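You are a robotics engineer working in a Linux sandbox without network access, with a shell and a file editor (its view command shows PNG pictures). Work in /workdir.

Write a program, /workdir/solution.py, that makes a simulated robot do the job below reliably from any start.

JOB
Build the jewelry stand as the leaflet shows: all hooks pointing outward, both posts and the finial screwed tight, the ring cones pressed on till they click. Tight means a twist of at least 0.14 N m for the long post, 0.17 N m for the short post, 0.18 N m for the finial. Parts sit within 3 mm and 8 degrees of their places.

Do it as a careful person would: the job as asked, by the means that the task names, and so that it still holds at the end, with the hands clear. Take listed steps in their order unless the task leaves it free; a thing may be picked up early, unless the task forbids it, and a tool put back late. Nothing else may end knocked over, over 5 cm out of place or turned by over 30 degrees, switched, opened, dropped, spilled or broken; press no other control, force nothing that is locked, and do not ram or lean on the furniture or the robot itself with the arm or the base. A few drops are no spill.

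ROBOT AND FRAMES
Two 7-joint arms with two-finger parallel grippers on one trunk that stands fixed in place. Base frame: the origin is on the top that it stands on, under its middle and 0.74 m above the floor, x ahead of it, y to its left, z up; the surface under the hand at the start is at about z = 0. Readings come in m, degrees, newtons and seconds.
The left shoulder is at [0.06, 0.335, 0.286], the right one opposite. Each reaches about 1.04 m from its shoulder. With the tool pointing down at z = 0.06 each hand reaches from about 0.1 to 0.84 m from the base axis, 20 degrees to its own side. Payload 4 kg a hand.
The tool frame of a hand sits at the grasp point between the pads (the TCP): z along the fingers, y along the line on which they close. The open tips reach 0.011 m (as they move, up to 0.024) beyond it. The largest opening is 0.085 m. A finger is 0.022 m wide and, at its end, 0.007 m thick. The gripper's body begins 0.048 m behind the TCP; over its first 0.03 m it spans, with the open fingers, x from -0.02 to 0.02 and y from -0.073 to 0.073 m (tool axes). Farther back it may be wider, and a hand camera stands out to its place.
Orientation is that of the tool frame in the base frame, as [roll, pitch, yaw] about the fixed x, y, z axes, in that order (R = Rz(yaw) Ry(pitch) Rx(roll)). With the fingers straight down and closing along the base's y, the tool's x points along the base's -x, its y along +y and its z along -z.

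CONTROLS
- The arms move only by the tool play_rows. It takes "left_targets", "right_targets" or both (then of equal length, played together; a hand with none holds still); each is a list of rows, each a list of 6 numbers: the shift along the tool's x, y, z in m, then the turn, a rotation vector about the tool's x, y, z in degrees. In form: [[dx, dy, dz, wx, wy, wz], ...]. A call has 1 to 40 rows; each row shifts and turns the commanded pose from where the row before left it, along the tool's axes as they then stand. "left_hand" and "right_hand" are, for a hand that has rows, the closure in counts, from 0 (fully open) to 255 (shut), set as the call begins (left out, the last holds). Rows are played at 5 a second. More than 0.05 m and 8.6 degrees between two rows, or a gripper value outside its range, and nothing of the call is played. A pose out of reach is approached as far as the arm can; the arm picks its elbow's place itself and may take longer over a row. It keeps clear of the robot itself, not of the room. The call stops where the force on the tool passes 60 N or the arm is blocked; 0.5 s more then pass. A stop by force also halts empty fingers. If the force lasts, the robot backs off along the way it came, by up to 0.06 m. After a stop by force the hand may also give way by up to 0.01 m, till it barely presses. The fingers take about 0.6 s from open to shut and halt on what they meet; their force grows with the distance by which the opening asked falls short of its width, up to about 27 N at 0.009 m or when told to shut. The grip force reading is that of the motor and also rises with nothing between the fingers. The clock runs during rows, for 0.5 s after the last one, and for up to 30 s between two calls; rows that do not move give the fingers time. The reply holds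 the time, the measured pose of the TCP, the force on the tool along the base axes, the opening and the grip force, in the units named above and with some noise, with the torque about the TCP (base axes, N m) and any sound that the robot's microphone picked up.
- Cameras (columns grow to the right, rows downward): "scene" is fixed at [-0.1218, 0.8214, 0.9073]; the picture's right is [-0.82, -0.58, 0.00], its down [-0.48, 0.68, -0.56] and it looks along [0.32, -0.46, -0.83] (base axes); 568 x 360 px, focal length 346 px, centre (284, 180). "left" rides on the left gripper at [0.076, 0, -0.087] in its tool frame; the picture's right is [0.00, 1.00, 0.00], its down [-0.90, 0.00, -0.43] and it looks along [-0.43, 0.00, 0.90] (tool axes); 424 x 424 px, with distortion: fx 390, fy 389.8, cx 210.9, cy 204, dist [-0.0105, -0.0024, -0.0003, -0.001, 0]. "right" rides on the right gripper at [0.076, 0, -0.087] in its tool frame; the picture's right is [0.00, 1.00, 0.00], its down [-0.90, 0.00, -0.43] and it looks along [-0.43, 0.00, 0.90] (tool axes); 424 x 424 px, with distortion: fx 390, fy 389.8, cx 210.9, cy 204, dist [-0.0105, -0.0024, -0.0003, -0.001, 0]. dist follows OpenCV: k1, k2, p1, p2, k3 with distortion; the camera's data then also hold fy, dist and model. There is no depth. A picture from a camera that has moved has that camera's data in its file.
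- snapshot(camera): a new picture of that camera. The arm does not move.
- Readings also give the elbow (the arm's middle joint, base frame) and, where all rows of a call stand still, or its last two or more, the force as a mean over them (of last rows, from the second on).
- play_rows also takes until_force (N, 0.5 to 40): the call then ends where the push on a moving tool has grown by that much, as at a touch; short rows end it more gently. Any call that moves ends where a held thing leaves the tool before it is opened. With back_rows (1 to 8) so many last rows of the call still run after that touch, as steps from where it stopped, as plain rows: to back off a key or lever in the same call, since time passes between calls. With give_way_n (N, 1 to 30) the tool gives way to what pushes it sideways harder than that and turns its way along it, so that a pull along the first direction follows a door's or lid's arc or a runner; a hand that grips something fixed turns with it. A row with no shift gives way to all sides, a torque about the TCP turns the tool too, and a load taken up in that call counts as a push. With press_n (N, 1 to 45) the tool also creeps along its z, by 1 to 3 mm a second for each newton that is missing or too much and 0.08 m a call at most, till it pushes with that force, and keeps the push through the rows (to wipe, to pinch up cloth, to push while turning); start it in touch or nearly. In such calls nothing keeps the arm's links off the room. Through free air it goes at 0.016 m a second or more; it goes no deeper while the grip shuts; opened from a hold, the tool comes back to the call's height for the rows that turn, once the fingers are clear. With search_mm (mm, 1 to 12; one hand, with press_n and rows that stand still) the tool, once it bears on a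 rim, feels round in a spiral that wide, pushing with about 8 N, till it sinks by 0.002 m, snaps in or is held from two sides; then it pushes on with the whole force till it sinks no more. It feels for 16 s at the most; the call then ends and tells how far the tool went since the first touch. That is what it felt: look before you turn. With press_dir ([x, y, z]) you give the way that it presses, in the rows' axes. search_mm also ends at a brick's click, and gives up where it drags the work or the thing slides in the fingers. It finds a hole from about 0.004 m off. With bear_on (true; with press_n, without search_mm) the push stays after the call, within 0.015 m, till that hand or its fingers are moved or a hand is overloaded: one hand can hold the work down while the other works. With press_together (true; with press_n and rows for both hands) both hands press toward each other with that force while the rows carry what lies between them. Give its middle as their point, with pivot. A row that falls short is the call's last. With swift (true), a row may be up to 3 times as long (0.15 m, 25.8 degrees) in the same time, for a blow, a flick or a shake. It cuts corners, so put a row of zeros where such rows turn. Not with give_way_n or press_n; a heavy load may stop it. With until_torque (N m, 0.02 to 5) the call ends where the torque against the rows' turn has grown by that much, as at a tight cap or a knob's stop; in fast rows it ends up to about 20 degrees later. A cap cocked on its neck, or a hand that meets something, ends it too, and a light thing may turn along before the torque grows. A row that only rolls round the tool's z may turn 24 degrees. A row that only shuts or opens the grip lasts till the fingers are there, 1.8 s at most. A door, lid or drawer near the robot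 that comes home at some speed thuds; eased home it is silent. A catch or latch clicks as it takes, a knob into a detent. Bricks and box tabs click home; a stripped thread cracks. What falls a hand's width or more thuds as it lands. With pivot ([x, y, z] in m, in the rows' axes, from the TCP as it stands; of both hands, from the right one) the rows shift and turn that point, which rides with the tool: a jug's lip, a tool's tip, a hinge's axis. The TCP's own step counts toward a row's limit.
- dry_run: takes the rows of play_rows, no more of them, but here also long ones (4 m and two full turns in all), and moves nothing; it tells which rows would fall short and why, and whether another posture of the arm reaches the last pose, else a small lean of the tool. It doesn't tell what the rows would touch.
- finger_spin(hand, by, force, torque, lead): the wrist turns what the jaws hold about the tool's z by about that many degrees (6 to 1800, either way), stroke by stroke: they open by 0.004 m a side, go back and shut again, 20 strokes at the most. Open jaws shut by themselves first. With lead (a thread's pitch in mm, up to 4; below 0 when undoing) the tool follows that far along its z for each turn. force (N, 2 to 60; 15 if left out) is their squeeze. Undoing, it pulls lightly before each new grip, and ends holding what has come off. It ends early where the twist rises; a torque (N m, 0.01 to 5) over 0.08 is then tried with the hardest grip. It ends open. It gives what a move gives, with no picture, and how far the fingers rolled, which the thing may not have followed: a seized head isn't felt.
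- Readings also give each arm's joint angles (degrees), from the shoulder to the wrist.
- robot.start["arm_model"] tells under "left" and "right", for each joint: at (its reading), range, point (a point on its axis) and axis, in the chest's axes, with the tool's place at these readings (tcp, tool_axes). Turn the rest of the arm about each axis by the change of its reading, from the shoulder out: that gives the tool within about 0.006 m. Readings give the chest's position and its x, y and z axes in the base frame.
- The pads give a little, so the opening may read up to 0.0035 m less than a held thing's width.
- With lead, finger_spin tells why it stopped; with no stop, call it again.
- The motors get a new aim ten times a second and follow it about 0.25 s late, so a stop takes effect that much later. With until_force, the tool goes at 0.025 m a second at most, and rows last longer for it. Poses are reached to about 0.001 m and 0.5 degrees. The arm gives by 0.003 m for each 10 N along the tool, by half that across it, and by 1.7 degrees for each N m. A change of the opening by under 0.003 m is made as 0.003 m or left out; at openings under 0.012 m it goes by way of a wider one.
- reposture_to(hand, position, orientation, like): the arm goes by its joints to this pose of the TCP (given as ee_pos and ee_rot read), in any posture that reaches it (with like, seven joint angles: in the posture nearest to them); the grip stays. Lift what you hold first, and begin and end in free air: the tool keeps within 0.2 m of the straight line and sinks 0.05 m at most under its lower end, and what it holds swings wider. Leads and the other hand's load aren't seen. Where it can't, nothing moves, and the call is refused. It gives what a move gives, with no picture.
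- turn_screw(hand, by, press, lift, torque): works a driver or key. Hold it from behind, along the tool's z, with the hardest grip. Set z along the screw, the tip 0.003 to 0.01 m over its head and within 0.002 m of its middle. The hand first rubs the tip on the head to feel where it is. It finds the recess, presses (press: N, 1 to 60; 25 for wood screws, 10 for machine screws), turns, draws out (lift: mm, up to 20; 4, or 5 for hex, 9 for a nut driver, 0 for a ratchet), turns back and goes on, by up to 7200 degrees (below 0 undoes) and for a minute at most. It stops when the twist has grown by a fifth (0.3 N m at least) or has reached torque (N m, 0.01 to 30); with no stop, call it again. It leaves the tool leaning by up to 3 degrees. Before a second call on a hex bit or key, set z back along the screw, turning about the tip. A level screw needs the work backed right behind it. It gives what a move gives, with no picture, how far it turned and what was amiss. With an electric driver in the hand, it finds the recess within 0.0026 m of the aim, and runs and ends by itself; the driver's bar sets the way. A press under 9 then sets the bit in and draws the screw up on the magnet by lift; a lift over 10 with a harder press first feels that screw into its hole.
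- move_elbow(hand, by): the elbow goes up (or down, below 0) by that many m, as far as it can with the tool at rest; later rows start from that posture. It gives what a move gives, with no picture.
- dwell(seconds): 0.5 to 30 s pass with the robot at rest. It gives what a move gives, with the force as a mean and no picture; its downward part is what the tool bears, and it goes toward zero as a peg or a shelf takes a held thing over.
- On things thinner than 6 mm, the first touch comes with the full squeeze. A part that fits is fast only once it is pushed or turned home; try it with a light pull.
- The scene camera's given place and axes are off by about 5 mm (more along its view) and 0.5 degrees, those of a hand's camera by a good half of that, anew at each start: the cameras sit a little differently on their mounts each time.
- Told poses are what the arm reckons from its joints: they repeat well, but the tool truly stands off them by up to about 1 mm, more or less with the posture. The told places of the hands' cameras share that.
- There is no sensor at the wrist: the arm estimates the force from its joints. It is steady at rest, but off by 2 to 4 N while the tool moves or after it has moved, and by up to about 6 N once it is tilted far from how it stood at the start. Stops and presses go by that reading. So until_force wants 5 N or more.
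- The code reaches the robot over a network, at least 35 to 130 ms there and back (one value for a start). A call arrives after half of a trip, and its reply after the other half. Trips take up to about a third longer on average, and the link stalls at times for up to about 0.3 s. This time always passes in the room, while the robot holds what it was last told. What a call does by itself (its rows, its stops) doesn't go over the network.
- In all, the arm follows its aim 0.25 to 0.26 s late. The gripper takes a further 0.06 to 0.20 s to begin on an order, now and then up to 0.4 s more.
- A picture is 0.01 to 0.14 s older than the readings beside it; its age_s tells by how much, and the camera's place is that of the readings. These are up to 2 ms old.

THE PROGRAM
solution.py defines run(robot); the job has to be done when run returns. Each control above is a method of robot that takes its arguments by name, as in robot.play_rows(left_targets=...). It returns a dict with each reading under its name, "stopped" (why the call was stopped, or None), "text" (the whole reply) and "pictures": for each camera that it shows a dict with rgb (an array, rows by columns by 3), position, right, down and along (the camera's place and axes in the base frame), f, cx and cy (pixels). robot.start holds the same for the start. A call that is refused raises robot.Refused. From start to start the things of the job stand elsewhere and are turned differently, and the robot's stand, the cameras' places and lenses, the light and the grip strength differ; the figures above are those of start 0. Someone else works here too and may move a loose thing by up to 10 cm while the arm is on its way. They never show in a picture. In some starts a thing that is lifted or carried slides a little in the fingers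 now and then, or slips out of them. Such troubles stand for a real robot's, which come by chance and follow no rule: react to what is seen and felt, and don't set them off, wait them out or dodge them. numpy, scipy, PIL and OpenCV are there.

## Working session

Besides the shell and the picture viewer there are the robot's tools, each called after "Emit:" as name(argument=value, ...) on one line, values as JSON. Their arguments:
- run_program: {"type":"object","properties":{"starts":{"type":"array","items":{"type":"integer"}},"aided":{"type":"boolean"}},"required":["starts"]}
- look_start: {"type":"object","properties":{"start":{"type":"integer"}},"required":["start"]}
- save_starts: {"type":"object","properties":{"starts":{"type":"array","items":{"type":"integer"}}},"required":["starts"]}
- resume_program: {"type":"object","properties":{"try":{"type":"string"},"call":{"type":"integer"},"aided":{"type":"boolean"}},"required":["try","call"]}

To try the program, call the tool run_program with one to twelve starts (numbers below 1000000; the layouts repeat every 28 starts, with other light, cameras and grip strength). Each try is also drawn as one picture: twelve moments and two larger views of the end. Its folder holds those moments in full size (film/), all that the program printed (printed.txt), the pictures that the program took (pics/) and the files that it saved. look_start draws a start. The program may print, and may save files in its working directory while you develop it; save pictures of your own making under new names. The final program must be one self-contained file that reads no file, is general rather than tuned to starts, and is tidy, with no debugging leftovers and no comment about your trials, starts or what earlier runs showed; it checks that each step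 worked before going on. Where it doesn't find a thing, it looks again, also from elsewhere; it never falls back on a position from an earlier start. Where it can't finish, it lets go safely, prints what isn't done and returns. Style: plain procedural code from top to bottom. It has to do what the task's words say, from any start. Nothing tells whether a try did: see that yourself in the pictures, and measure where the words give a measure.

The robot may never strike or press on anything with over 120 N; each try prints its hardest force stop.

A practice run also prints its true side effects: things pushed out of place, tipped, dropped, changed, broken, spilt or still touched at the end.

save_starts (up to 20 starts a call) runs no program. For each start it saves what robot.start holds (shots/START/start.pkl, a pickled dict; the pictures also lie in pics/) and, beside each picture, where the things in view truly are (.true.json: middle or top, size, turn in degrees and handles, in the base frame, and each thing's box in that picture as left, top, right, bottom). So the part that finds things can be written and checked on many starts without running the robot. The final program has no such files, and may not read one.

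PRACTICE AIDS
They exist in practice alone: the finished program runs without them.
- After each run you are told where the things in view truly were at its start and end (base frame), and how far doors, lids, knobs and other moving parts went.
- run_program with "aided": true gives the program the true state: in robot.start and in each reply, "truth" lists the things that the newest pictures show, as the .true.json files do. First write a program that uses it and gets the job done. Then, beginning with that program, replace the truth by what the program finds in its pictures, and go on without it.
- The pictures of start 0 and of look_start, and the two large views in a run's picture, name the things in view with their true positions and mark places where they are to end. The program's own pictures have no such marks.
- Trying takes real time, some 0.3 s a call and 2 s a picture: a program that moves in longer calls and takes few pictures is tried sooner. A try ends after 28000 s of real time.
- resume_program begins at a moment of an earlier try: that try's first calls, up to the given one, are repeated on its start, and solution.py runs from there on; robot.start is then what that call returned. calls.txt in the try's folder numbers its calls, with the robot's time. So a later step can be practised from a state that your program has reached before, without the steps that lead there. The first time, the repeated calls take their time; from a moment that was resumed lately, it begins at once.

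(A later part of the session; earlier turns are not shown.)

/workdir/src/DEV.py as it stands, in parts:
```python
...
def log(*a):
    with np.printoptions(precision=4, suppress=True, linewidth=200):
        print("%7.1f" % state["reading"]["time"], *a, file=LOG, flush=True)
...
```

```bash
cd /workdir && cat src/h_grasps.py src/d_room.py
```

```text
# ---------------------------------------------------------------- grasps and plans

GAPE, SKEW_GAPE = 0.010, 0.018
HOVER = 0.06
REGRIP_COST = 600
OPEN_HAND = hand_shape(OPEN)


def grasps_at(tip, back, closing, width, fits, cost=0):
    """Both ways to take a part with the finger tips' middle at a point (in mm) and the hand lying back along a direction."""
    width, back = width / 1000, np.array(back, float)
    tools = [make_pose(np.array(tip) / 1000 + tip_reach(width) * back, np.array([np.cross(y, -back), y, -back]).T)
             for y in (np.array(closing, float), -np.array(closing, float))]
    return [{"tool": tool, "width": width, "fits": fits, "cost": cost, "shape": hand_shape(width + GAPE)} for tool in tools]


def sin_cos(degrees):
    return np.sin(np.radians(degrees)), np.cos(np.radians(degrees))


def pad_dip(lean):
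    """How far, in mm, a leaning pad's corner lies below the middle of its tip."""
    sin, cos = sin_cos(abs(lean))
    return 5.75 * sin + 5.3 * (1 - cos)


def grasps_from_above(height, width, yaws=(0,)):
    found = []
    for lean in (0, 15, -15, 30, -30):
        sin, cos = sin_cos(lean)
        for yaw in yaws:
            axes = turn("z", yaw)[:3, :3]
            found += grasps_at(axes @ [6 * sin, 0, height + pad_dip(lean)], axes @ [-sin, 0, cos], axes[:, 1], width, True, 4 * abs(lean))
    return found


def round_grasps(radius, height, tilt=90):
    """Straight from the top for fitting; aslant to stand the part up or to shift it."""
    found = grasps_at((0, 0, max(2.8, height - 2)), (0, 0, 1), (0, 1, 0), 2 * radius, True)
    for slant in (20, 38, 45, 52, 70, 130, 110, 90):
        sin, cos = sin_cos(slant)
        tip = (min(6, radius - 2.5 - pad_dip(90 - slant) + (tilt - 90) / 10), 0, max(height, pad_dip(slant) + 2.5))
        found += grasps_at(tip, (-sin, 0, cos), (0, 1, 0), 2 * radius, False)
    return found


def end_grasps(kind):
    """Where there is no room beside a lying round part, it is shifted by its two ends."""
    rest, found = RESTS[kind][1], []
    along = 1000 * np.vstack(placed(SHAPE[kind], rest))[:, 0]
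    for lean in (0, 20, -20, 35, -35):
        sin, cos = sin_cos(lean)
        tip = ((along.min() + along.max()) / 2, -7 * np.sign(lean), (1.5 if kind == "cone" else 4) + pad_dip(lean))
        found += grasps_at(tip, (0, sin, cos), (1, 0, 0), np.ptp(along), False, 400)
    return [grasp | {"tool": inverse(rest) @ grasp["tool"]} for grasp in found]


def hook_grasps():
    """A lying hook is taken aslant by its block, clear of its rod, so that a quarter turn stands it up in the hand."""
    found = []
    for side in (1, -1):
        for slant in (45, 52, 38, 0, 20, -20):
            sin, cos = sin_cos(slant)
            found += grasps_at((0, side * 2.8 * cos, 9.6 + 2.8 * sin), (0, side * cos, sin), (1, 0, 0), 14, slant > 30, 2 * abs(slant - 45) * (slant > 30))
        for lean in (0, 25, -25):
            sin, cos = sin_cos(lean)
            found += grasps_at((0, side * (pad_dip(lean) - 4), 3.25), (sin, side * cos, 0), (0, 0, 1), 29.5, False, 30)
    for lean in (0, 20, -20):
        sin, cos = sin_cos(lean)
        found += grasps_at((0, 0, 5 + pad_dip(lean)), (sin, 0, cos), (0, 1, 0), 14, True, abs(lean))
    return found


GRASPS = {
    "mirror": grasps_from_above(54, 8),
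    "dish": grasps_from_above(10, 54.6),
    "cone": end_grasps("cone") + round_grasps(12, 0, 101),
    "long post": round_grasps(12.2, 48),
    "short post": end_grasps("short post") + round_grasps(12.2, 20),
    "finial": end_grasps("finial") + round_grasps(13.3, 0),
    "six-way hub": grasps_from_above(14, 26, (0, 30, 60, 90, 120, 150)),
    "four-way hub": grasps_from_above(14, 26, (0, 45, 90, 135)),
    "long hook": hook_grasps(),
    "short hook": hook_grasps(),
}


def alike(kind, pose, step=20):
    """The poses that a part cannot be told from."""
    if kind in ROUND and is_upright(pose):
        return [pose @ turn("z", yaw) for yaw in range(0, 360, step)]
    return [pose]


def skewed(thing, angle):
    """The pose that a lying round part takes when jaws close on it askew."""
    pivot = shift(*apply(thing["pose"], GRASPS[thing["kind"]][-1]["tool"][:3, 3]))
    return pivot @ turn("z", angle) @ inverse(pivot) @ thing["pose"]


def free_spots(thing):
    """Roomy places on the table, near the part or near the slab, where a part can be put down for a new grip."""
    cells, points = grid(0.02, 0), obstacles(without=thing)
    cells = cells[(inside(cells, state["edges"]) > 0.09) & (FEET.query(cells[:, :2])[0] > 0.19)]
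    room = cKDTree(points[points[:, 2] < 0.15, :2]).query(cells[:, :2])[0]
    detour = np.linalg.norm(cells - middle_of(thing), axis=1) + np.linalg.norm(cells - state["slab"]["pose"][:3, 3], axis=1)
    merit = np.where(room > (0.075 if "hub" in thing["kind"] or "long" in thing["kind"] else 0.05), np.minimum(room, 0.09) - 0.1 * detour, -9)
    left, right = [np.abs(np.linalg.norm(cells[:, :2] - SHOULDER[hand][:2], axis=1) - 0.46) < 0.22 for hand in HANDS]
    spots = []
    for zone in [left & right] * 8 + [left & ~right, right & ~left] * 5:
        if merit[zone].max(initial=-9) > -9:
            spots.append(cells[zone][np.argmax(merit[zone])])
            merit[np.linalg.norm(cells - spots[-1], axis=1) < 0.09] = -9
    return spots


def way_stations(thing):
    """The poses in which a part can rest between two grips, in groups of poses that are alike."""
    kind, stations = thing["kind"], []
    for spot in [] if kind == "mirror" or thing["fitted"] else free_spots(thing):
        for rest in RESTS[kind][:2]:
            yaws = [0] if kind in ROUND and is_upright(rest) else range(0, min(360, 2 * PERIOD[kind]), 30)
            stations += [alike(kind, shift(*spot) @ turn("z", yaw) @ rest, 30) for yaw in yaws]
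    return stations


def reach_costs(hand, grasp, poses):
    """For a grasp on a part at many poses: how awkward it is for the arm, and its postures there and above."""
    tools = poses @ grasp["tool"]
    costs, joints = np.full(len(tools), np.inf), np.zeros((len(tools), 2, 7))
    chosen = np.flatnonzero((tools[:, 2, 2] < -0.42) & (np.abs(tools[:, 2, 1]) < 0.3))
    chosen = chosen[floor_room(tools[chosen], grasp["shape"]) > 0.002]
    for failed_hand, failed in state["failed"]:
        if failed_hand == hand:
            chosen = chosen[np.abs((tools[chosen] - failed) * [1, 1, 1, 15]).max((1, 2), initial=0) > 0.25]
    if len(chosen):
        down, above = solve_arm(hand, tools[chosen]), solve_arm(hand, raised(tools[chosen], HOVER))
        bend, roll, pitch, spin = np.abs(down[..., 3:]).transpose(2, 0, 1)
        awkward = 0.3 * (roll + spin) + 5 * np.maximum(25 - pitch, 0) + 2 * np.maximum(roll - 90, 0) + 8 * np.maximum(np.abs(bend - 92) - 43, 0)
        awkward += 10 * np.maximum(np.maximum(roll, spin) - 155, 0) + 15 * np.maximum(pitch - 103, 0)
        awkward = np.where(np.abs(above - down).max(2) < 40, awkward, np.inf)
        costs[chosen] = awkward.min(1)
        joints[chosen] = np.stack([down, above], 2)[np.arange(len(chosen)), awkward.argmin(1)]
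    return costs, joints


def room_cost(hand, shape, joints, points):
    """What the lack of room at a grasp costs."""
    room = posture_clearance(hand, joints[0], shape, points)
    if room < state["least room"] or posture_clearance(hand, joints[1], OPEN_HAND, points) < 0.003:
        return np.inf
    return 20000 * max(0, 0.008 - room)


def cheapest_chain(costs, grasp_costs):
    """From costs by station and hold: the pairs of them that lead from the first station to the last, or None."""
    ahead, onward = [costs[-1] + grasp_costs], []
    for _ in range(3):
        onward.append((costs[1:-1] + ahead[-1]).min(1) + REGRIP_COST)
        ahead.append(np.minimum(ahead[0], (costs[1:-1] + onward[-1][:, None]).min(0, initial=np.inf) + grasp_costs))
    chain, station = [], 0
    for level in (3, 2, 1, 0):
        hold = np.argmin(costs[station] + ahead[level])
        if np.isinf(costs[station, hold] + ahead[level][hold]):
            return None
        if ahead[0][hold] <= ahead[level][hold]:
            return chain + [(station, hold), (len(costs) - 1, hold)]
        chain += [(station, hold), (1 + np.argmin(costs[1:-1, hold] + onward[level - 1]), hold)]
        station = chain[-1][0]


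def plan(thing, goals=None):
    """The picks and places, in turn, that bring a part to one of the goal poses (or any free spot) with few grips; or None."""
    kind, points = thing["kind"], {hand: with_other_arm(obstacles(without=thing), hand) for hand in HANDS}
    holds = [(hand, grasp) for hand in HANDS for grasp in GRASPS[kind]]
    skews = (15, -15, 30, -30) if kind in ROUND and not is_upright(thing["pose"]) else ()
    stations = [alike(kind, thing["pose"]) + [skewed(thing, angle) for angle in skews], *way_stations(thing)]
    stations.append([pose for goal in goals for pose in alike(kind, goal)] if goals else sum(stations[1:], []) or [thing["origin"]])
    poses, firsts = np.concatenate(stations), np.cumsum([0] + [len(station) for station in stations])
    if thing is state["held"]:
        holds.append((thing["hand"], thing["grasp"] | {"tool": inverse(thing["grip"])}))
    costs, joints = [np.stack(table, 1) for table in zip(*[reach_costs(hand, grasp, poses) for hand, grasp in holds])]
    costs[firsts[-2]:, [bool(goals) and not grasp["fits"] for _, grasp in holds]] = np.inf
    costs[1:1 + len(skews)] += 200 + 10 * np.abs(skews).reshape(-1, 1) + [np.inf if grasp["width"] > 0.03 else 0 for _, grasp in holds]
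    costs[:firsts[1]] += [80 * (OTHER[hand] not in state["parked"]) for hand, _ in holds]
    checked = np.zeros(costs.shape, bool)
    if thing is state["held"]:
        costs[:firsts[1]], costs[0, -1], checked[0, -1] = np.inf, 0, True
    while chain := cheapest_chain(np.minimum.reduceat(costs, firsts[:-1]), np.array([grasp["cost"] for _, grasp in holds])):
        steps = [(firsts[station] + np.argmin(costs[firsts[station]:firsts[station + 1], hold]), hold) for station, hold in chain]
        if all(checked[step] for step in steps):
            return [{"hand": holds[hold][0], "grasp": holds[hold][1], "pose": poses[row], "joints": joints[row, hold, 1],
                     "skew": (0, *skews)[row] if row <= len(skews) else 0, "cost": costs[row, hold]} for row, hold in steps]
        for row, hold in steps:
            if not checked[row, hold]:
                hand, grasp = holds[hold]
                shape = hand_shape(grasp["width"] + GAPE + SKEW_GAPE) if 0 < row <= len(skews) else grasp["shape"]
                costs[row, hold] += room_cost(hand, shape, joints[row, hold], points[hand])
                checked[row, hold] = True
    return None


# ---------------------------------------------------------------- the room: table edges, the leaflet and low clutter

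def grid(step, *heights):
    return np.stack(np.meshgrid(np.arange(-0.4, 1.1, step), np.arange(-1.2, 1.2, step), heights), -1).reshape(-1, 3)


def balls(points, radius):
    return np.c_[points, np.full(len(points), radius)]


def column(start, end, radius):
    return balls(np.linspace(start, end, 24), radius)


ROBOT_BODY = np.vstack([balls(skin([lathe((0, 50), (45, 50)), block(-100, 67, -27, 27, 45, 106)], 0.008), 0.004),
                        column((0, 0, 0.1), (-0.25, 0, 0.8), 0.035),
                        *[column(SHOULDER[hand] * [1, 1, 0], SHOULDER[hand], 0.05) for hand in HANDS]])
FEET = cKDTree([(0, 0), SHOULDER["left"][:2], SHOULDER["right"][:2]])
FINE_GRID = grid(0.004, 0.001)


def bare_table(view):
    return tidy((view["table"] > 0.5) & view["free"], 4)


def widen_table(view):
    """Adds what a view shows of the table to its known outline. Past the outline there may be a wall, except behind the robot."""
    shown = back_project(view, np.argwhere(bare_table(view)[::3, ::3])[:, ::-1] * 3.0, 0)[:, :2]
    points = np.vstack([state["table"], shown[np.linalg.norm(shown, axis=1) < 1.5]])
    hull = ConvexHull(points)
    state["table"], state["edges"] = points[hull.vertices], hull.equations
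    state["walls"] = hull.equations[hull.equations[:, 0] > -0.6]


def inside(points, edges):
    """How far some points lie inside the nearest of some edges."""
    return -(points[:, :2] @ edges[:, :2].T + edges[:, 2]).max(1)


def map_leaflet(views):
    """Places the leaflet, as an obstacle, on the large patch of the table that is always hidden by something pale."""
    cells, slab = grid(0.01, 0), state["slab"]["pose"]
    local = np.abs(apply(inverse(slab), cells))
    cells = cells[(inside(cells, state["edges"]) > 0.03) & (local[:, :2] > [0.17, 0.09]).any(1) & (local.max(1) < 0.55)]
    hidden, bare = np.zeros((2, len(cells)), bool)
    for view in views:
        hidden |= pick_pixels(view["free"] & view["pale"], project(view, cells)) > 0
        bare |= pick_pixels(view["free"] & ~cv2.dilate(view["pale"], disc(1)), project(view, cells)) > 0
    cells = cells[hidden & ~bare & (FEET.query(cells[:, :2])[0] > 0.14)]
    crowd = cKDTree(cells).query_ball_point(cells, 0.12, return_length=True)
    if len(cells) == 0 or crowd.max() < 150:
        return
    core = cells[crowd > 0.8 * crowd.max()].mean(0)
    cells, options = cells[np.linalg.norm(cells - core, axis=1) < 0.28], []
    for yaw in heading(core - slab[:3, 3]) + np.arange(-50, 50):
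        local = apply(turn("z", -yaw), cells)
        front = np.percentile(local[:, 0], 1.5)
        foot = local[local[:, 0] < front + 0.03, 1]
        options.append((len(foot), turn("z", yaw) @ shift(front, np.median(foot))))
    pose = max(options, key=lambda option: option[0])[1]
    pose = fit([(view, "marble", LEAFLET, view["free"]) for view in views], pose, (10, 10, 0.1, 0.1, 0.1, 3), reaches=(16, 10, 5))[0]
    state["leaflet"] = apply(pose, skin(LEAFLET, 0.012))


def map_clutter(view):
    """Notes where a view shows something low on the table that is not a known part, such as a rack."""
    known = silhouette(view, [solid for thing in state["things"] for solid in placed(SHAPE[thing["kind"]], thing["pose"])])
    coloured = (sum(view[colour] for colour in ("wood", "metal", "pink", "teal")) > 0.5) & ~cv2.dilate(known, disc(5))
    stray = tidy(coloured, 2) | tidy(view["wood"] > 0.5, 3)
    near = np.flatnonzero(np.abs(FINE_GRID[:, :2] - view["eye"][:2, 3]).max(1) < 0.45)
    near = near[inside(FINE_GRID[near], state["edges"]) > 0.02]
    low, high = project(view, FINE_GRID[near]), project(view, FINE_GRID[near] + [0, 0, 0.013])
    usable = view["free"] & ~view["pale"] & (stray | ~known)
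    shown = (pick_pixels(usable, low) > 0) & (pick_pixels(usable, high) > 0)
    state["clutter"][near[shown]] = (pick_pixels(stray, low) & pick_pixels(stray, high))[shown]


def obstacles(without=None):
    """Everything to keep clear of but the arms, as points with a radius."""
    clutter = FINE_GRID[state["clutter"]]
    groups = [balls(state["leaflet"], 0.006), balls(clutter + [0, 0, 0.007], 0.002), balls(clutter + [0, 0, 0.014], 0.002)]
    groups += [balls(apply(thing["pose"], SKIN[thing["kind"]]), 0.0005) for thing in state["things"]
               if thing is not without and thing is not state["held"]]
    return np.vstack([ROBOT_BODY, *groups])


def with_other_arm(points, hand, joints=None):
    """Adds the other arm to some obstacles: in a given posture, or else parked."""
    other = OTHER[hand]
    elbow, wrist, tool = arm_chain(other, state["rest"][other] if joints is None else joints)
    return np.vstack([points, column(SHOULDER[other], elbow, 0.055), column(elbow, wrist, 0.055), column(wrist, tool[:3, 3], 0.1)])


def hand_shape(width, load=()):
    """The hand at an opening, with the solids that it holds: corners, boxes and the margins that they need."""
    solids = pads(width) + finger_links(width) + HAND_BODY + list(load)
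    margins = np.array([0.0] * 2 + [0.001] * 4 + [0.004] * len(HAND_BODY) + [0.0] * len(load))
    low, high = np.array([solid.min(0) for solid in solids]), np.array([solid.max(0) for solid in solids])
    return {"corners": np.vstack(solids), "corner margins": np.repeat(margins, [len(solid) for solid in solids]),
            "middles": (low + high) / 2, "halves": (high - low) / 2, "margins": margins}


def floor_room(tools, shape):
    """The room that a hand has above the table, counted five times over as the table's height is well known."""
    heights = tools[..., 2, :3] @ shape["corners"].T + tools[..., 2, 3:]
    return 5 * (heights - shape["corner margins"] - 0.001).min(-1)


def clearance(tool, shape, points, links=()):
    """The room in metres, up to 0.03, that a hand and some points on its arm have at a pose."""
    corners = apply(tool, shape["corners"])
    room = min(0.03, floor_room(tool, shape), inside(corners, state["walls"]).min())
    high = points[points[:, 2] > 0.1]
    for link in links:
        room = min(room, (np.linalg.norm(high[:, :3] - link, axis=1) - high[:, 3]).min() - 0.05, inside(link[None], state["walls"])[0] - 0.05)
    points = points[points[:, 2] + points[:, 3] > corners[:, 2].min() - 0.03]
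    points = points[np.abs(points[:, 0] - tool[0, 3]) < 0.45]
    local = (points[:, :3] - tool[:3, 3]) @ tool[:3, :3]
    near = (np.abs(local[:, 0]) < 0.13 + points[:, 3]) & (np.abs(local[:, 1]) < 0.11 + points[:, 3]) & (local[:, 2] < 0.15)
    local, radii = local[near].T.copy(), points[near, 3]
    for middle, half, margin in zip(shape["middles"], shape["halves"], shape["margins"]):
        beyond = np.maximum(np.abs(local - middle[:, None]) - half[:, None], 0)
        room = min(room, (np.sqrt((beyond * beyond).sum(0)) - radii).min(initial=1) - margin)
    return room


def posture_clearance(hand, joints, shape, points):
    elbow, wrist, tool = arm_chain(hand, joints)
    return clearance(tool, shape, points, (elbow, (elbow + wrist) / 2, (elbow + 3 * wrist) / 4))
```

```bash
cd /workdir && cat src/a_base.py src/b_shapes.py t12.py
```

```text
from itertools import islice

import cv2
import numpy as np
from scipy.spatial import ConvexHull, cKDTree
from scipy.spatial.transform import Rotation

HANDS = ("left", "right")
OTHER = {"left": "right", "right": "left"}
SHOULDER = {"left": np.array([0.06, 0.33, 0.286]), "right": np.array([0.06, -0.33, 0.286])}
JOINT_SIGN = {"left": np.array([-1, 1, 1, 1, 1, 1, 1]), "right": np.array([1, 1, -1, 1, -1, 1, -1])}
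UPPER_ARM, FOREARM, WRIST_TO_TCP = 0.4208, 0.3144, 0.3095
OPEN = 0.0853
STILL = [0.0] * 6

state = {}


# ---------------------------------------------------------------- poses

def shift(x=0.0, y=0.0, z=0.0):
    pose = np.eye(4)
    pose[:3, 3] = x, y, z
    return pose


def turn(axis, degrees):
    i, j = {"x": (1, 2), "y": (2, 0), "z": (0, 1)}[axis]
    cos, sin = np.cos(np.radians(degrees)), np.sin(np.radians(degrees))
    pose = np.eye(4)
    pose[i, i], pose[i, j], pose[j, i], pose[j, j] = cos, -sin, sin, cos
    return pose


def make_pose(position, axes):
    pose = np.eye(4)
    pose[:3, :3], pose[:3, 3] = axes, position
    return pose


def inverse(pose):
    return make_pose(-pose[:3, :3].T @ pose[:3, 3], pose[:3, :3].T)


def apply(pose, points):
    return np.asarray(points) @ pose[:3, :3].T + pose[:3, 3]


def twist_pose(twist):
    return make_pose(twist[:3], Rotation.from_rotvec(twist[3:]).as_matrix())


def gap(a, b):
    """Distance in metres and angle in degrees between two poses."""
    cos = (np.trace(a[:3, :3].T @ b[:3, :3]) - 1) / 2
    return np.linalg.norm(a[:3, 3] - b[:3, 3]), np.degrees(np.arccos(np.clip(cos, -1, 1)))


def heading(vector):
    return np.degrees(np.arctan2(vector[1], vector[0]))


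def wrap(degrees, period=360):
    return (degrees + period / 2) % period - period / 2


# ---------------------------------------------------------------- arm kinematics

def arm_chain(hand, joints):
    """Elbow, wrist and tool pose for joint angles that are all counted about +z and +y."""
    upper = shift(*SHOULDER[hand]) @ turn("z", joints[0]) @ turn("y", joints[1]) @ shift(z=UPPER_ARM)
    lower = upper @ turn("z", joints[2]) @ turn("y", joints[3]) @ shift(z=FOREARM)
    tool = lower @ turn("z", joints[4]) @ turn("y", joints[5]) @ turn("z", joints[6] + 180) @ shift(z=WRIST_TO_TCP)
    return upper[:3, 3], lower[:3, 3], tool


def solve_arm(hand, tools, room=6):
    """For each of many tool poses, the two elbow-up postures; NaN where out of reach or too near the wrist's limits."""
    reach = tools[:, :3, 3] - WRIST_TO_TCP * tools[:, :3, 2] - SHOULDER[hand]
    span = np.linalg.norm(reach, axis=1)
    bend = np.arccos(np.clip((span ** 2 - UPPER_ARM ** 2 - FOREARM ** 2) / (2 * UPPER_ARM * FOREARM), -1, 1))
    rise = np.arccos(np.clip((span ** 2 + UPPER_ARM ** 2 - FOREARM ** 2) / (2 * UPPER_ARM * span), -1, 1))
    swing, lean = np.arctan2(reach[:, 1], reach[:, 0]), np.arccos(reach[:, 2] / span) - rise
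    wrist = Rotation.from_euler("ZY", np.c_[swing, lean + bend]).as_matrix().transpose(0, 2, 1) @ tools[:, :3, :3]
    first = np.degrees(np.c_[swing, lean, 0 * lean, bend, np.arctan2(wrist[:, 1, 2], wrist[:, 0, 2]),
                             np.arccos(wrist[:, 2, 2].clip(-1, 1)), np.arctan2(-wrist[:, 2, 1], wrist[:, 2, 0])])
    both = np.stack([first, wrap(first * [1, 1, 1, 1, 1, -1, 1] + [0, 0, 0, 0, 180, 0, 180])], 1)
    usable = (np.abs(both[..., 4:]) < np.array([175, 117, 175]) - room).all(2) & (np.abs(span - 0.4895) < 0.2375)[:, None]
    return np.where(usable[..., None], both, np.nan)


def postures(hand, tool, room=10):
    return sorted([joints for joints in solve_arm(hand, tool[None], room)[0] if np.isfinite(joints[0])], key=lambda joints: abs(joints[4]))


# ---------------------------------------------------------------- shapes, as lists of convex solids given in millimetres

def block(x0, x1, y0, y1, z0, z1):
    return np.array([[x, y, z] for x in (x0, x1) for y in (y0, y1) for z in (z0, z1)]) / 1000


def lathe(*profile, at=(0, 0), sides=20):
    """A round solid from pairs of height and radius."""
    angles = np.arange(sides) * 2 * np.pi / sides
    return np.array([[at[0] + r * np.cos(a), at[1] + r * np.sin(a), z] for z, r in profile for a in angles]) / 1000


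def wire(start, end, radius):
    run, rise = end[0] - start[0], end[1] - start[1]
    along = shift(start[0] / 1000, 0, start[1] / 1000) @ turn("y", heading([rise, run]))
    return apply(along, lathe((0, radius), (np.hypot(run, rise), radius), sides=8))


def hook(bend):
    knob = lathe((20.2, 1), (21.5, 2.3), (23.9, 2.3), (25.2, 1), at=(bend + 6.45, 0), sides=8)
    return [block(-7, 7, -7, 7, 0, 18), block(-3.4, 3.4, -3.4, 3.4, -11.5, 0),
            wire((7, 9.6), (bend, 6.7), 1.3), wire((bend, 6.7), (bend + 6.45, 22.7), 1.3), knob]


def hub(ways):
    arm = [block(12, 33, -2.8, 2.8, 2.5, 8.7), block(32.65, 47.35, -7.35, 7.35, 0, 13)]
    return [lathe((0, 13), (26, 13))] + [apply(turn("z", 360 * i / ways), solid) for i in range(ways) for solid in arm]


def post(length):
    return [lathe((0, 12.2), (length, 12.2)), lathe((length, 3.75), (length + 38, 3.75), sides=12)]


def mirror():
    rim = [np.vstack([apply(turn("y", a), block(29.5, 32, -4, 4, 0, 0)) for a in (angle, angle + 15)]) + [0, 0, 0.05]
           for angle in range(0, 360, 15)]
    return rim + [block(-17, 17, -3, 3, 14, 20)]


SLAB_TOP = 0.018
PEGS = [(125, 0), (90, 40), (90, -40)]
RING, SLOT = (-108, -28), (-100, 46)
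SHAPE = {
    "slab": [block(-150, 150, -70, 70, 0, 17.5)],
    "mirror": mirror(),
    "dish": [lathe((0, 21.6), (8, 24.4), (26, 27.3), sides=32)],
    "cone": [lathe((0, 12), (15.5, 12), (54, 3.8), (57.6, 2.5))],
    "long post": post(70),
    "short post": post(40),
    "finial": [lathe((0, 13.3), (16, 13.3)), lathe((16, 9.9), (19.8, 6)), lathe((19.8, 6), (25.8, 9.9), (30.2, 8.3), (38.3, 1.7))],
    "six-way hub": hub(6),
    "four-way hub": hub(4),
    "long hook": hook(50),
    "short hook": hook(30),
}
FITTINGS = [lathe((18, 3.7), (30, 3.7)), lathe((18, 27), (24, 27), at=RING, sides=32),
            block(SLOT[0] - 20.5, SLOT[0] + 20.5, SLOT[1] - 7, SLOT[1] + 7, 18, 32),
            *[lathe((18, 2.75), (25, 2.75), at=peg, sides=12) for peg in PEGS]]
LEAFLET = [np.array([[x, y, z] for x, z in ((0, 0), (152, 260), (162, 260), (192, 0)) for y in (-216, 216)]) / 1000]
COUNT = dict.fromkeys(SHAPE, 1) | {"cone": 3, "long hook": 6, "short hook": 4}
COLOUR = dict.fromkeys(SHAPE, "metal") | {"slab": "marble", "dish": "teal", "cone": "pink"}
ROUND = ("dish", "cone", "long post", "short post", "finial")
PERIOD = dict.fromkeys(SHAPE, 360) | {"slab": 180, "mirror": 180, "six-way hub": 60, "four-way hub": 90}
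LEAST_AREA = dict.fromkeys(SHAPE, 250) | {"slab": 15000, "dish": 700, "six-way hub": 1000, "four-way hub": 800, "long hook": 130, "short hook": 130}


def resting(kind, attitude=np.eye(4)):
    """The pose in which a part with this attitude lies on the table, with its main body over the origin."""
    solids = [apply(attitude, solid) for solid in SHAPE[kind]]
    middle = np.vstack(solids).mean(0) if kind == "mirror" else solids[0].mean(0)
    return shift(-middle[0], -middle[1], -min(0 if kind == "mirror" else 1, np.vstack(solids)[:, 2].min())) @ attitude


RESTS = {kind: [resting(kind)] for kind in SHAPE}
for name, tilt in (("cone", 101), ("long post", 90), ("short post", 90), ("finial", 90)):
    RESTS[name].append(resting(name, turn("y", tilt)))
for name, tilt in (("long hook", 20), ("short hook", 32)):
    RESTS[name] = [resting(name, attitude) for attitude in (turn("x", 90), turn("x", -90), turn("y", tilt))]


def placed(solids, pose):
    return [apply(pose, solid) for solid in solids]


def skin(solids, spacing):
    """Points all over the surface of some solids."""
    points = []
    for solid in solids:
        for a, b, c in solid[ConvexHull(solid, qhull_options="QJ").simplices]:
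            steps = np.linspace(0, 1, int(max(np.linalg.norm([b - a, c - a, c - b], axis=1)) / spacing) + 2)
            u, v = np.meshgrid(steps, steps)
            inside = u + v < 1.0001
            points.append(a + np.outer(u[inside], b - a) + np.outer(v[inside], c - a))
    points = np.vstack(points)
    return points[np.unique(np.round(points / spacing), axis=0, return_index=True)[1]]


SKIN = {kind: skin(SHAPE[kind], 0.003) for kind in SHAPE if kind != "slab"}
SKIN["slab"] = np.vstack([skin(SHAPE["slab"], 0.008), skin(FITTINGS, 0.004)])


def tip_reach(width):
    """How far the finger tips reach beyond the TCP at an opening."""
    return np.sqrt(0.0575 ** 2 - (width / 2 - 0.0056) ** 2) - 0.0337


def pads(width):
    half, tip = 500 * width + 0.1, 1000 * tip_reach(width)
    edge = [(5.75 + 5.3 * np.cos(a), tip - 5.3 + 5.3 * np.sin(a)) for a in np.radians([0, 22, 45, 68, 90])] + [(11.05, tip - 37)]
    return [np.array([[sx * x, sy * y, z] for x, z in edge for sx in (1, -1) for y in (half, half + 6.45)]) / 1000 for sy in (1, -1)]


def finger_links(width):
    half, tip = 500 * width, 1000 * tip_reach(width)
    return [solid * [1, side, 1] for side in (1, -1)
            for solid in (block(-8, 8, half + 5, half + 13, tip - 40, tip - 7), block(-14, 14, half + 2, half + 29, tip - 70, tip - 38))]


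HAND_BODY = [block(-20, 20, -74, 74, -105, -48), block(-38, 38, -38, 38, -140, -85), block(20, 100, -18, 18, -125, -86),
             block(-57, -20, -25, 25, -128, -86), block(-46, 81, -46, 46, -178, -136), block(-46, 46, -46, 46, -350, -178)]
exec(open('dv.py').read())
def note(*a): print(*a)
def load(f):
    s,_,n,_=pickle.load(open(f,'rb'));state.update({"rest": {hand: np.array([np.sign(SHOULDER[hand][1]) * 60, 0, 0, 70, 0, 100, 0]) for hand in HANDS}}|s)
def show(kind,steps): return steps and [(s["hand"][0], [i for i, g in enumerate(GRASPS[kind]) if g is s["grasp"]], s["skew"], round(s["cost"]), s["pose"][:2, 3].round(2).tolist()) for s in steps]
if __name__=='__main__':
  for f in ('runs/016_start0/c0162.pkl','runs/016_start2/c0136.pkl'):
    load(f)
    for th in loose('cone'):
        t=time.time();print(th['pose'][:3,3],show('cone',plan(th,open_seats('cone'))),time.time()-t)
  load('runs/016_start4/c0412.pkl')
  for n in (75,76):
    v=loadv('runs/016_start4',n,restore=True)
    if n==75: track_stand(v,state['slab']['pose'][:3,3]+[0,0,.1]);[seen_in_seat(h,v) for h in fitted('long hook')]
    else:
        look_at=lambda *a:v;find_stand_again()
```

```bash
cd /workdir && cat > lg.sh <<'EOF'
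#!/bin/bash
# lg.sh RUN t0 t1 [all]
awk -v a=$2 -v b=$3 '$1+0>=a && $1+0<=b' runs/$1/log.txt | if [ -z "$4" ]; then grep -vE "^ *[0-9.]+   #[0-9]+ (play|repo)|CHECKPOINT seat| at \[| gripped | stand | hub [0-9]"; else cat; fi | cut -c1-${W:-190}
EOF
chmod +x lg.sh; ./lg.sh 021_start0 690 1080
```

```text
  700.8   #282 picture 53 left
  700.8 spot long hook 0.8789 1.0 [ 0.4839 -0.0676  0.0068]
  708.5 CHECKPOINT long hook 286
  716.5   #289 picture 54 left
  716.5 grip long hook 0.4742 0.6594 loosely 0.625 [ 0.0013 -0.0003  0.001 ] [ 0.6366 -5.1613 -0.7196]
  716.5 SLID
  716.5 TROUBLE the long hook sits badly in the fingers
  716.5 CHECKPOINT long hook 289
  724.6   #292 picture 55 left
  724.6 grip long hook 0.7623 0.6925 loosely 0.7883 [-0.0007 -0.     -0.001 ] [ 0.5771  2.7759 -0.3979]
  732.4 CHECKPOINT long hook 296
  732.4 PLAN long hook [('l', [0], 0, 14, [0.4, -0.29]), ('l', [0], 0, 84, [0.29, 0.21])]
  735.4   #299 picture 56 left
  735.4 spot long hook 0.8678 1.0 [ 0.4048 -0.2884  0.0068]
  742.7 CHECKPOINT long hook 303
  749.8   #306 picture 57 left
  749.8 grip long hook 0.614 0.6698 loosely 0.6791 [0.0008 0.0001 0.0007] [ 0.2205 -5.0466 -0.5462]
  763.8   #315 picture 58 left
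  763.8 sits long hook 0.7059 0.8155 stuck 0.6964 [ 0.0004 -0.0003  0.0006] 3.3768
  763.8 CHECKPOINT long hook 315
  763.8 PLAN long hook [('l', [14], 0, 5, [0.11, 0.17]), ('l', [14], 0, 22, [0.45, -0.06]), ('l', [0], 0, 8, [0.45, -0.06]), ('l', [0], 0, 105, [0.33, 0.23])]
  769.2   #318 picture 59 left
  769.2 spot long hook 0.8556 1.0 [0.1113 0.1727 0.0069]
  776.5 CHECKPOINT long hook 322
  780.8   #324 picture 60 left
  780.8 grip long hook 0.6777 0.8531 loosely 0.7591 [-0.0009  0.0002 -0.    ] [-0.0076 -0.6851 -0.4827]
  788.8 CHECKPOINT long hook 328
  788.8 PLAN long hook [('l', [0], 0, 8, [0.45, -0.06]), ('l', [0], 0, 105, [0.33, 0.23])]
  797.4   #332 picture 61 left
  797.4 spot long hook 0.8596 1.0 [ 0.4467 -0.0648  0.0071]
  804.9 CHECKPOINT long hook 336
  813.5   #339 picture 62 left
  813.5 grip long hook 0.3907 0.6615 loosely 0.5047 [-0.0004  0.0003  0.0006] [ 0.3606  0.245  -0.9259]
  824.4   #346 picture 63 left
  824.4 sits long hook 0.5515 0.5 stuck 0.5109 [0.0003 0.0004 0.0001] 2.7943
  824.4 CHECKPOINT long hook 346
  829.6   #348 picture 64 left
  829.6 TROUBLE there was no way to fit a long hook
  829.6 CHECKPOINT long hook 348
  834.5   #350 picture 65 left
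  834.5 TROUBLE there was no way to fit a long hook
  834.5 CHECKPOINT long hook 350
  834.5 TURN 61.3797
  841.9   #352 picture 66 left
  854.9   #360 picture 67 left
  854.9 TROUBLE there was no way to fit a long hook
  854.9 CHECKPOINT long hook 360
  854.9 PLAN long hook [('l', [6], 0, 44, [0.39, -0.16]), ('l', [6], 0, 3, [0.48, -0.17]), ('l', [2], 0, 27, [0.48, -0.17]), ('l', [2], 0, 145, [0.26, 0.27])]
  861.5   #362 picture 68 left
  861.5 spot long hook 0.9027 1.0 [ 0.3856 -0.1566  0.0071]
  869.2 CHECKPOINT long hook 366
  876.1   #369 DROP reposture_to ['left_ee_pos: [0.3448, -0.1098, 0.2788]', 'left_gripper_width: 0.085', 'right_ee_pos: [0.4092, -0.3296, 0.5098]', 'right_gripper_width: 0.0241']
  876.1 TROUBLE the long hook slipped out of the fingers
  876.1 CHECKPOINT long hook 369
  877.3   #371 picture 69 left
  882.4   #373 picture 70 left
  882.4 CHECKPOINT long hook 373
  882.4 PLAN long hook [('l', [19], 0, 24, [0.06, -0.2]), ('l', [19], 0, 101, [0.26, 0.27])]
  891.4   #376 picture 71 left
  891.4 spot long hook 0.6126 0.9695 [ 0.0679 -0.1881  0.012 ]
  891.4 TROUBLE the long hook lies otherwise than expected
  891.4 CHECKPOINT long hook 376
  891.4 PLAN long hook [('l', [40], 0, 38, [0.07, -0.19]), ('l', [40], 0, 94, [0.26, 0.27])]
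  904.5   #380 picture 72 left
  904.5 spot long hook 0.5854 1.0 [ 0.0652 -0.1882  0.012 ]
  913.0 CHECKPOINT long hook 385
  913.0 PLAN long hook [('l', [41], 0, 17, [0.07, -0.19]), ('l', [41], 0, 149, [0.29, 0.29])]
  930.0   #390 picture 73 left
  930.0 spot long hook 0.6754 1.0 [ 0.0653 -0.1889  0.012 ]
  938.8 CHECKPOINT long hook 395
  938.8 PLAN long hook [('r', [10], 0, 178, [0.09, 0.22]), ('r', [10], 0, 18, [0.4, -0.27]), ('l', [2], 0, 20, [0.4, -0.27]), ('l', [2], 0, 145, [0.26, 0.27])]
  958.0   #401 picture 74 right
  958.0 spot long hook 0.914 1.0 [0.0868 0.223  0.007 ]
  965.7 CHECKPOINT long hook 405
  976.9   #408 picture 75 right
  976.9 grip long hook 0.5667 0.6691 loosely 0.7853 [-0.0002  0.      0.0017] [-0.0116  3.0261 -0.1292]
  984.7 CHECKPOINT long hook 412
  984.7 PLAN long hook [('l', [2], 0, 100, [0.4, -0.27]), ('l', [2], 0, 145, [0.26, 0.27])]
 1000.8   #417 picture 76 left
 1000.8 spot long hook 0.9048 1.0 [ 0.4044 -0.2681  0.0071]
 1008.2 CHECKPOINT long hook 421
 1016.5   #424 picture 77 left
 1016.5 grip long hook 0.8125 0.6935 loosely 0.8502 [-0.0005  0.0002 -0.0002] [-0.05    1.9263 -0.256 ]
 1027.2   #431 picture 78 left
 1027.2 sits long hook 0.7453 0.4077 stuck 0.757 [-0.0005 -0.0006  0.0004] 1.5304
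 1027.2 CHECKPOINT long hook 431
 1032.6   #433 picture 79 left
 1032.6 TROUBLE there was no way to fit a long hook
 1032.6 CHECKPOINT long hook 433
 1032.6 PLAN long hook [('l', [40], 0, 37, [0.07, -0.19]), ('l', [40], 0, 118, [0.29, 0.29])]
 1038.0   #436 picture 80 left
 1038.0 spot long hook 0.6098 1.0 [ 0.0653 -0.1881  0.012 ]
 1046.8 CHECKPOINT long hook 441
 1046.8 PLAN long hook [('l', [41], 0, 16, [0.07, -0.19]), ('l', [41], 0, 149, [0.29, 0.29])]
 1063.2   #446 picture 81 left
 1063.2 spot long hook 0.7249 1.0 [ 0.0652 -0.188   0.012 ]
 1072.0 CHECKPOINT long hook 451
 1072.0 TROUBLE there was no way to fit a long hook
 1072.0 CHECKPOINT short post 451
 1072.0 PLAN short post [('l', [19], 0, 24, [0.49, 0.41]), ('l', [19], 0, 5, [0.44, -0.16]), ('r', [11], 0, 2, [0.44, -0.16]), ('r', [11], 0, 1, [0.29, 0.25])]
```

View /workdir/runs/021_start0/film.png

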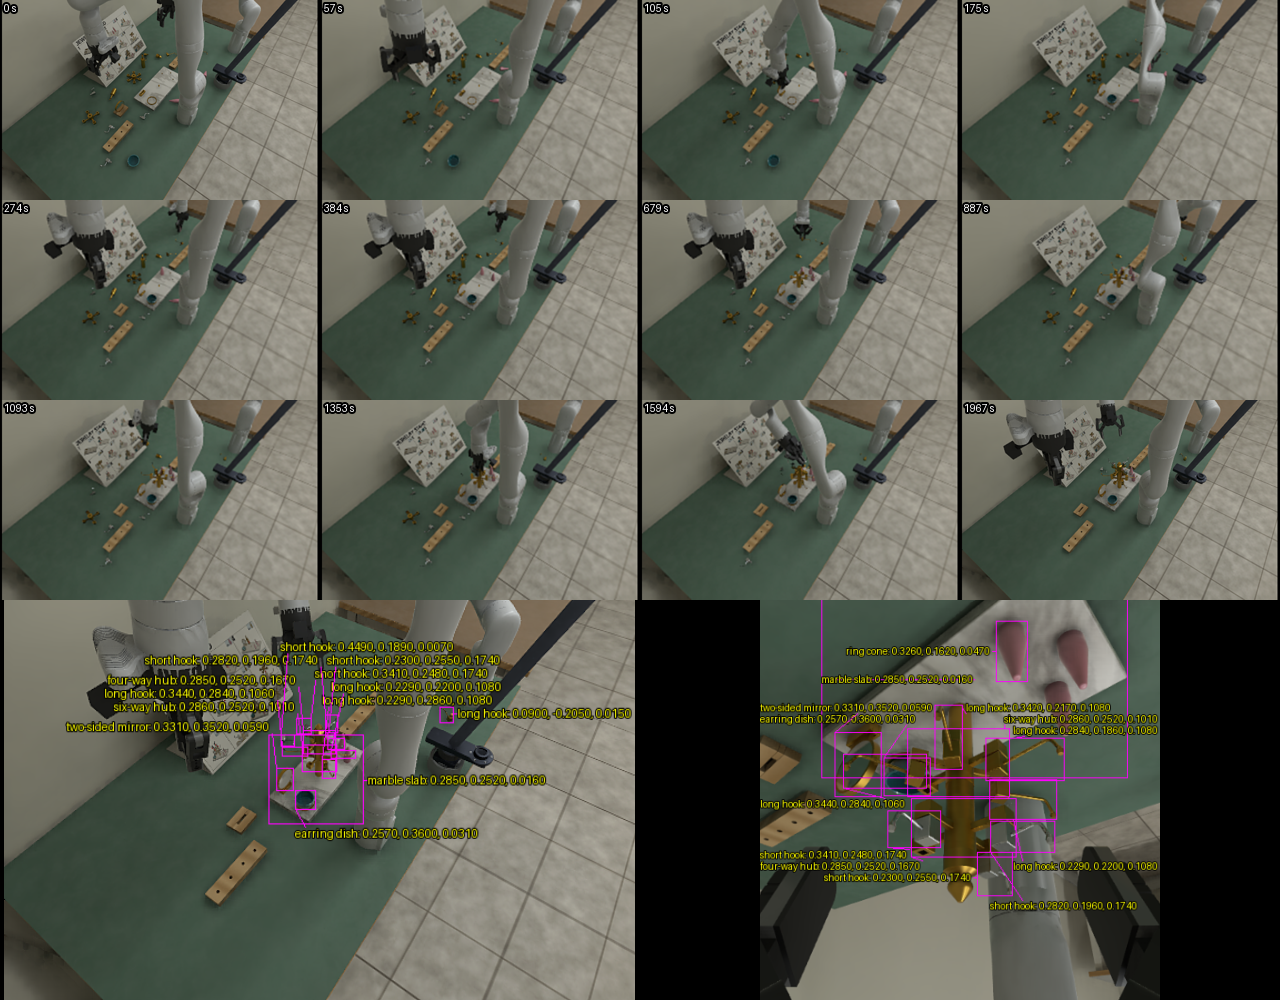

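```bash
cd /workdir && ./lg.sh 021_start0 900 940 all; ./lg.sh 021_start0 1032 1072 all | grep -E "gripped|play"; cat pv.py; python pv.py 021_start0 69 70 71 72 73 81
```

```text
  901.7   #378 repost l  [0.0677, -0.0366, 0.4293] F [2.2, -0.1, -0.7] w 0.085 8.0 
  904.5   #379 repost l  [0.0703, -0.1895, 0.102] F [1.0, -0.2, -1.9] w 0.085 2.0 
  904.5   #380 picture 72 left
  904.5 spot long hook 0.5854 1.0 [ 0.0652 -0.1882  0.012 ]
  906.7   #381 play_r l {'hand': 183} [0.0672, -0.1893, 0.0727] F [1.1, -1.7, -1.0] w 0.0238  
  909.0   #382 play_r l {'uforce': 10} [0.067, -0.1898, 0.0428] F [-0.2, -1.9, -0.5] w 0.0238  
  910.0   #383 play_r l {'hand': 255} [0.0667, -0.19, 0.0435] F [0.7, -1.1, 0.6] w 0.0068  
  910.0 gripped 0.0068 0.014 [ 0.0002 -0.0006 -0.0009]
  911.2   #384 play_r l {'hand': 183} [0.0666, -0.19, 0.0421] F [1.9, -0.6, -1.0] w 0.0241  
  913.0   #385 play_r l  [0.0669, -0.1896, 0.1036] F [1.4, -1.4, -1.7] w 0.0241  
  913.0 TROUBLE the long hook was not gripped well
  913.0 CHECKPOINT long hook 385
  913.0 PLAN long hook [('l', [41], 0, 17, [0.07, -0.19]), ('l', [41], 0, 149, [0.29, 0.29])]
  916.1   #386 repost l  [0.0741, -0.0365, 0.4294] F [1.2, -0.2, -1.7] w 0.0241 5.0 
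  925.9   #387 repost l  [0.065, -0.0369, 0.4292] F [1.5, 0.1, -0.5] w 0.0241 10.0 
  928.6   #388 repost l  [0.0676, -0.1896, 0.1024] F [1.7, -0.6, -1.2] w 0.0241 0.0 
  930.0   #389 play_r l {'hand': 0} [0.0676, -0.1895, 0.1025] F [1.7, -0.6, -1.2] w 0.0853  
  930.0   #390 picture 73 left
  930.0 spot long hook 0.6754 1.0 [ 0.0653 -0.1889  0.012 ]
  932.5   #391 play_r l {'hand': 183} [0.0675, -0.1901, 0.0725] F [0.7, -0.3, -0.5] w 0.0241  
  934.7   #392 play_r l {'uforce': 10} [0.0674, -0.1909, 0.0426] F [0.8, -0.8, -1.0] w 0.0241  
  935.7   #393 play_r l {'hand': 255} [0.0671, -0.1907, 0.0434] F [0.2, -1.2, 0.4] w 0.0072  
  935.7 gripped 0.0072 0.014 [ 0.      0.0005 -0.0008]
  936.9   #394 play_r l {'hand': 183} [0.0673, -0.1901, 0.0429] F [0.8, -0.6, -1.3] w 0.0241  
  938.8   #395 play_r l  [0.0669, -0.19, 0.1031] F [0.3, -0.1, -0.6] w 0.0241  
  938.8 TROUBLE the long hook was not gripped well
  938.8 CHECKPOINT long hook 395
  938.8 PLAN long hook [('r', [10], 0, 178, [0.09, 0.22]), ('r', [10], 0, 18, [0.4, -0.27]), ('l', [2], 0, 20, [0.4, -0.27]), ('l', [2], 0, 145, [0.26, 0.27])]
 1040.5   #437 play_r l {'hand': 183} [0.0675, -0.1903, 0.0721] F [0.0, 0.1, -1.7] w 0.0241  
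 1042.8   #438 play_r l {'uforce': 10} [0.0674, -0.1893, 0.0428] F [0.5, -1.4, -1.0] w 0.0241  
 1043.8   #439 play_r l {'hand': 255} [0.0673, -0.1893, 0.0435] F [0.8, -1.1, 0.7] w 0.0072  
 1043.8 gripped 0.0072 0.014 [ 0.0002  0.0001 -0.0009]
 1045.0   #440 play_r l {'hand': 183} [0.0676, -0.1893, 0.0424] F [0.4, -0.1, -0.1] w 0.0241  
 1046.8   #441 play_r l  [0.0676, -0.1892, 0.103] F [1.4, -0.1, -1.5] w 0.0241  
 1046.8 TROUBLE the long hook was not gripped well
 1063.2   #445 play_r l {'hand': 0} [0.0678, -0.1893, 0.1028] F [0.5, -0.6, -0.8] w 0.0853  
 1065.7   #447 play_r l {'hand': 183} [0.0671, -0.1893, 0.0723] F [1.5, -1.3, -1.0] w 0.0245  
 1067.9   #448 play_r l {'uforce': 10} [0.0674, -0.1896, 0.0421] F [0.5, 0.8, -1.4] w 0.0245  
 1069.2   #449 play_r l {'hand': 255} [0.0674, -0.1902, 0.0431] F [0.3, -0.4, 0.9] w 0.0068  
 1069.2 gripped 0.0068 0.014 [ 0.0006  0.0006 -0.0005]
 1070.2   #450 play_r l {'hand': 183} [0.0673, -0.1892, 0.0428] F [0.4, 0.5, -0.5] w 0.0241  
 1072.0   #451 play_r l  [0.0673, -0.1893, 0.1032] F [0.8, 0.6, -2.2] w 0.0241  
 1072.0 TROUBLE the long hook was not gripped well
# pv.py run n1 n2 ... : pictures with overlay of things
exec(open('dv.py').read())
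run=glob.glob('runs/'+sys.argv[1]+'*')[0];ims=[];z=float(os.environ.get('Z',1));crop=eval(os.environ.get('C','None'))
for n in sys.argv[2:]:
    v=loadv(run,int(n),restore=True);h=state['held']
    if h and h['hand']==v['camera']: h['pose']=v['tool']@h['grip']
    im=bgr(v,z) if os.environ.get('N') else show_things(v,state['things'],z)
    if crop: im=im[int(crop[1]*z):int(crop[3]*z),int(crop[0]*z):int(crop[2]*z)].copy()
    cv2.putText(im,n,(3,14),0,0.5,(0,255,255),1);ims.append(im)
mont(ims,'tmp/a.png',cols=int(os.environ.get('K',3)))
```

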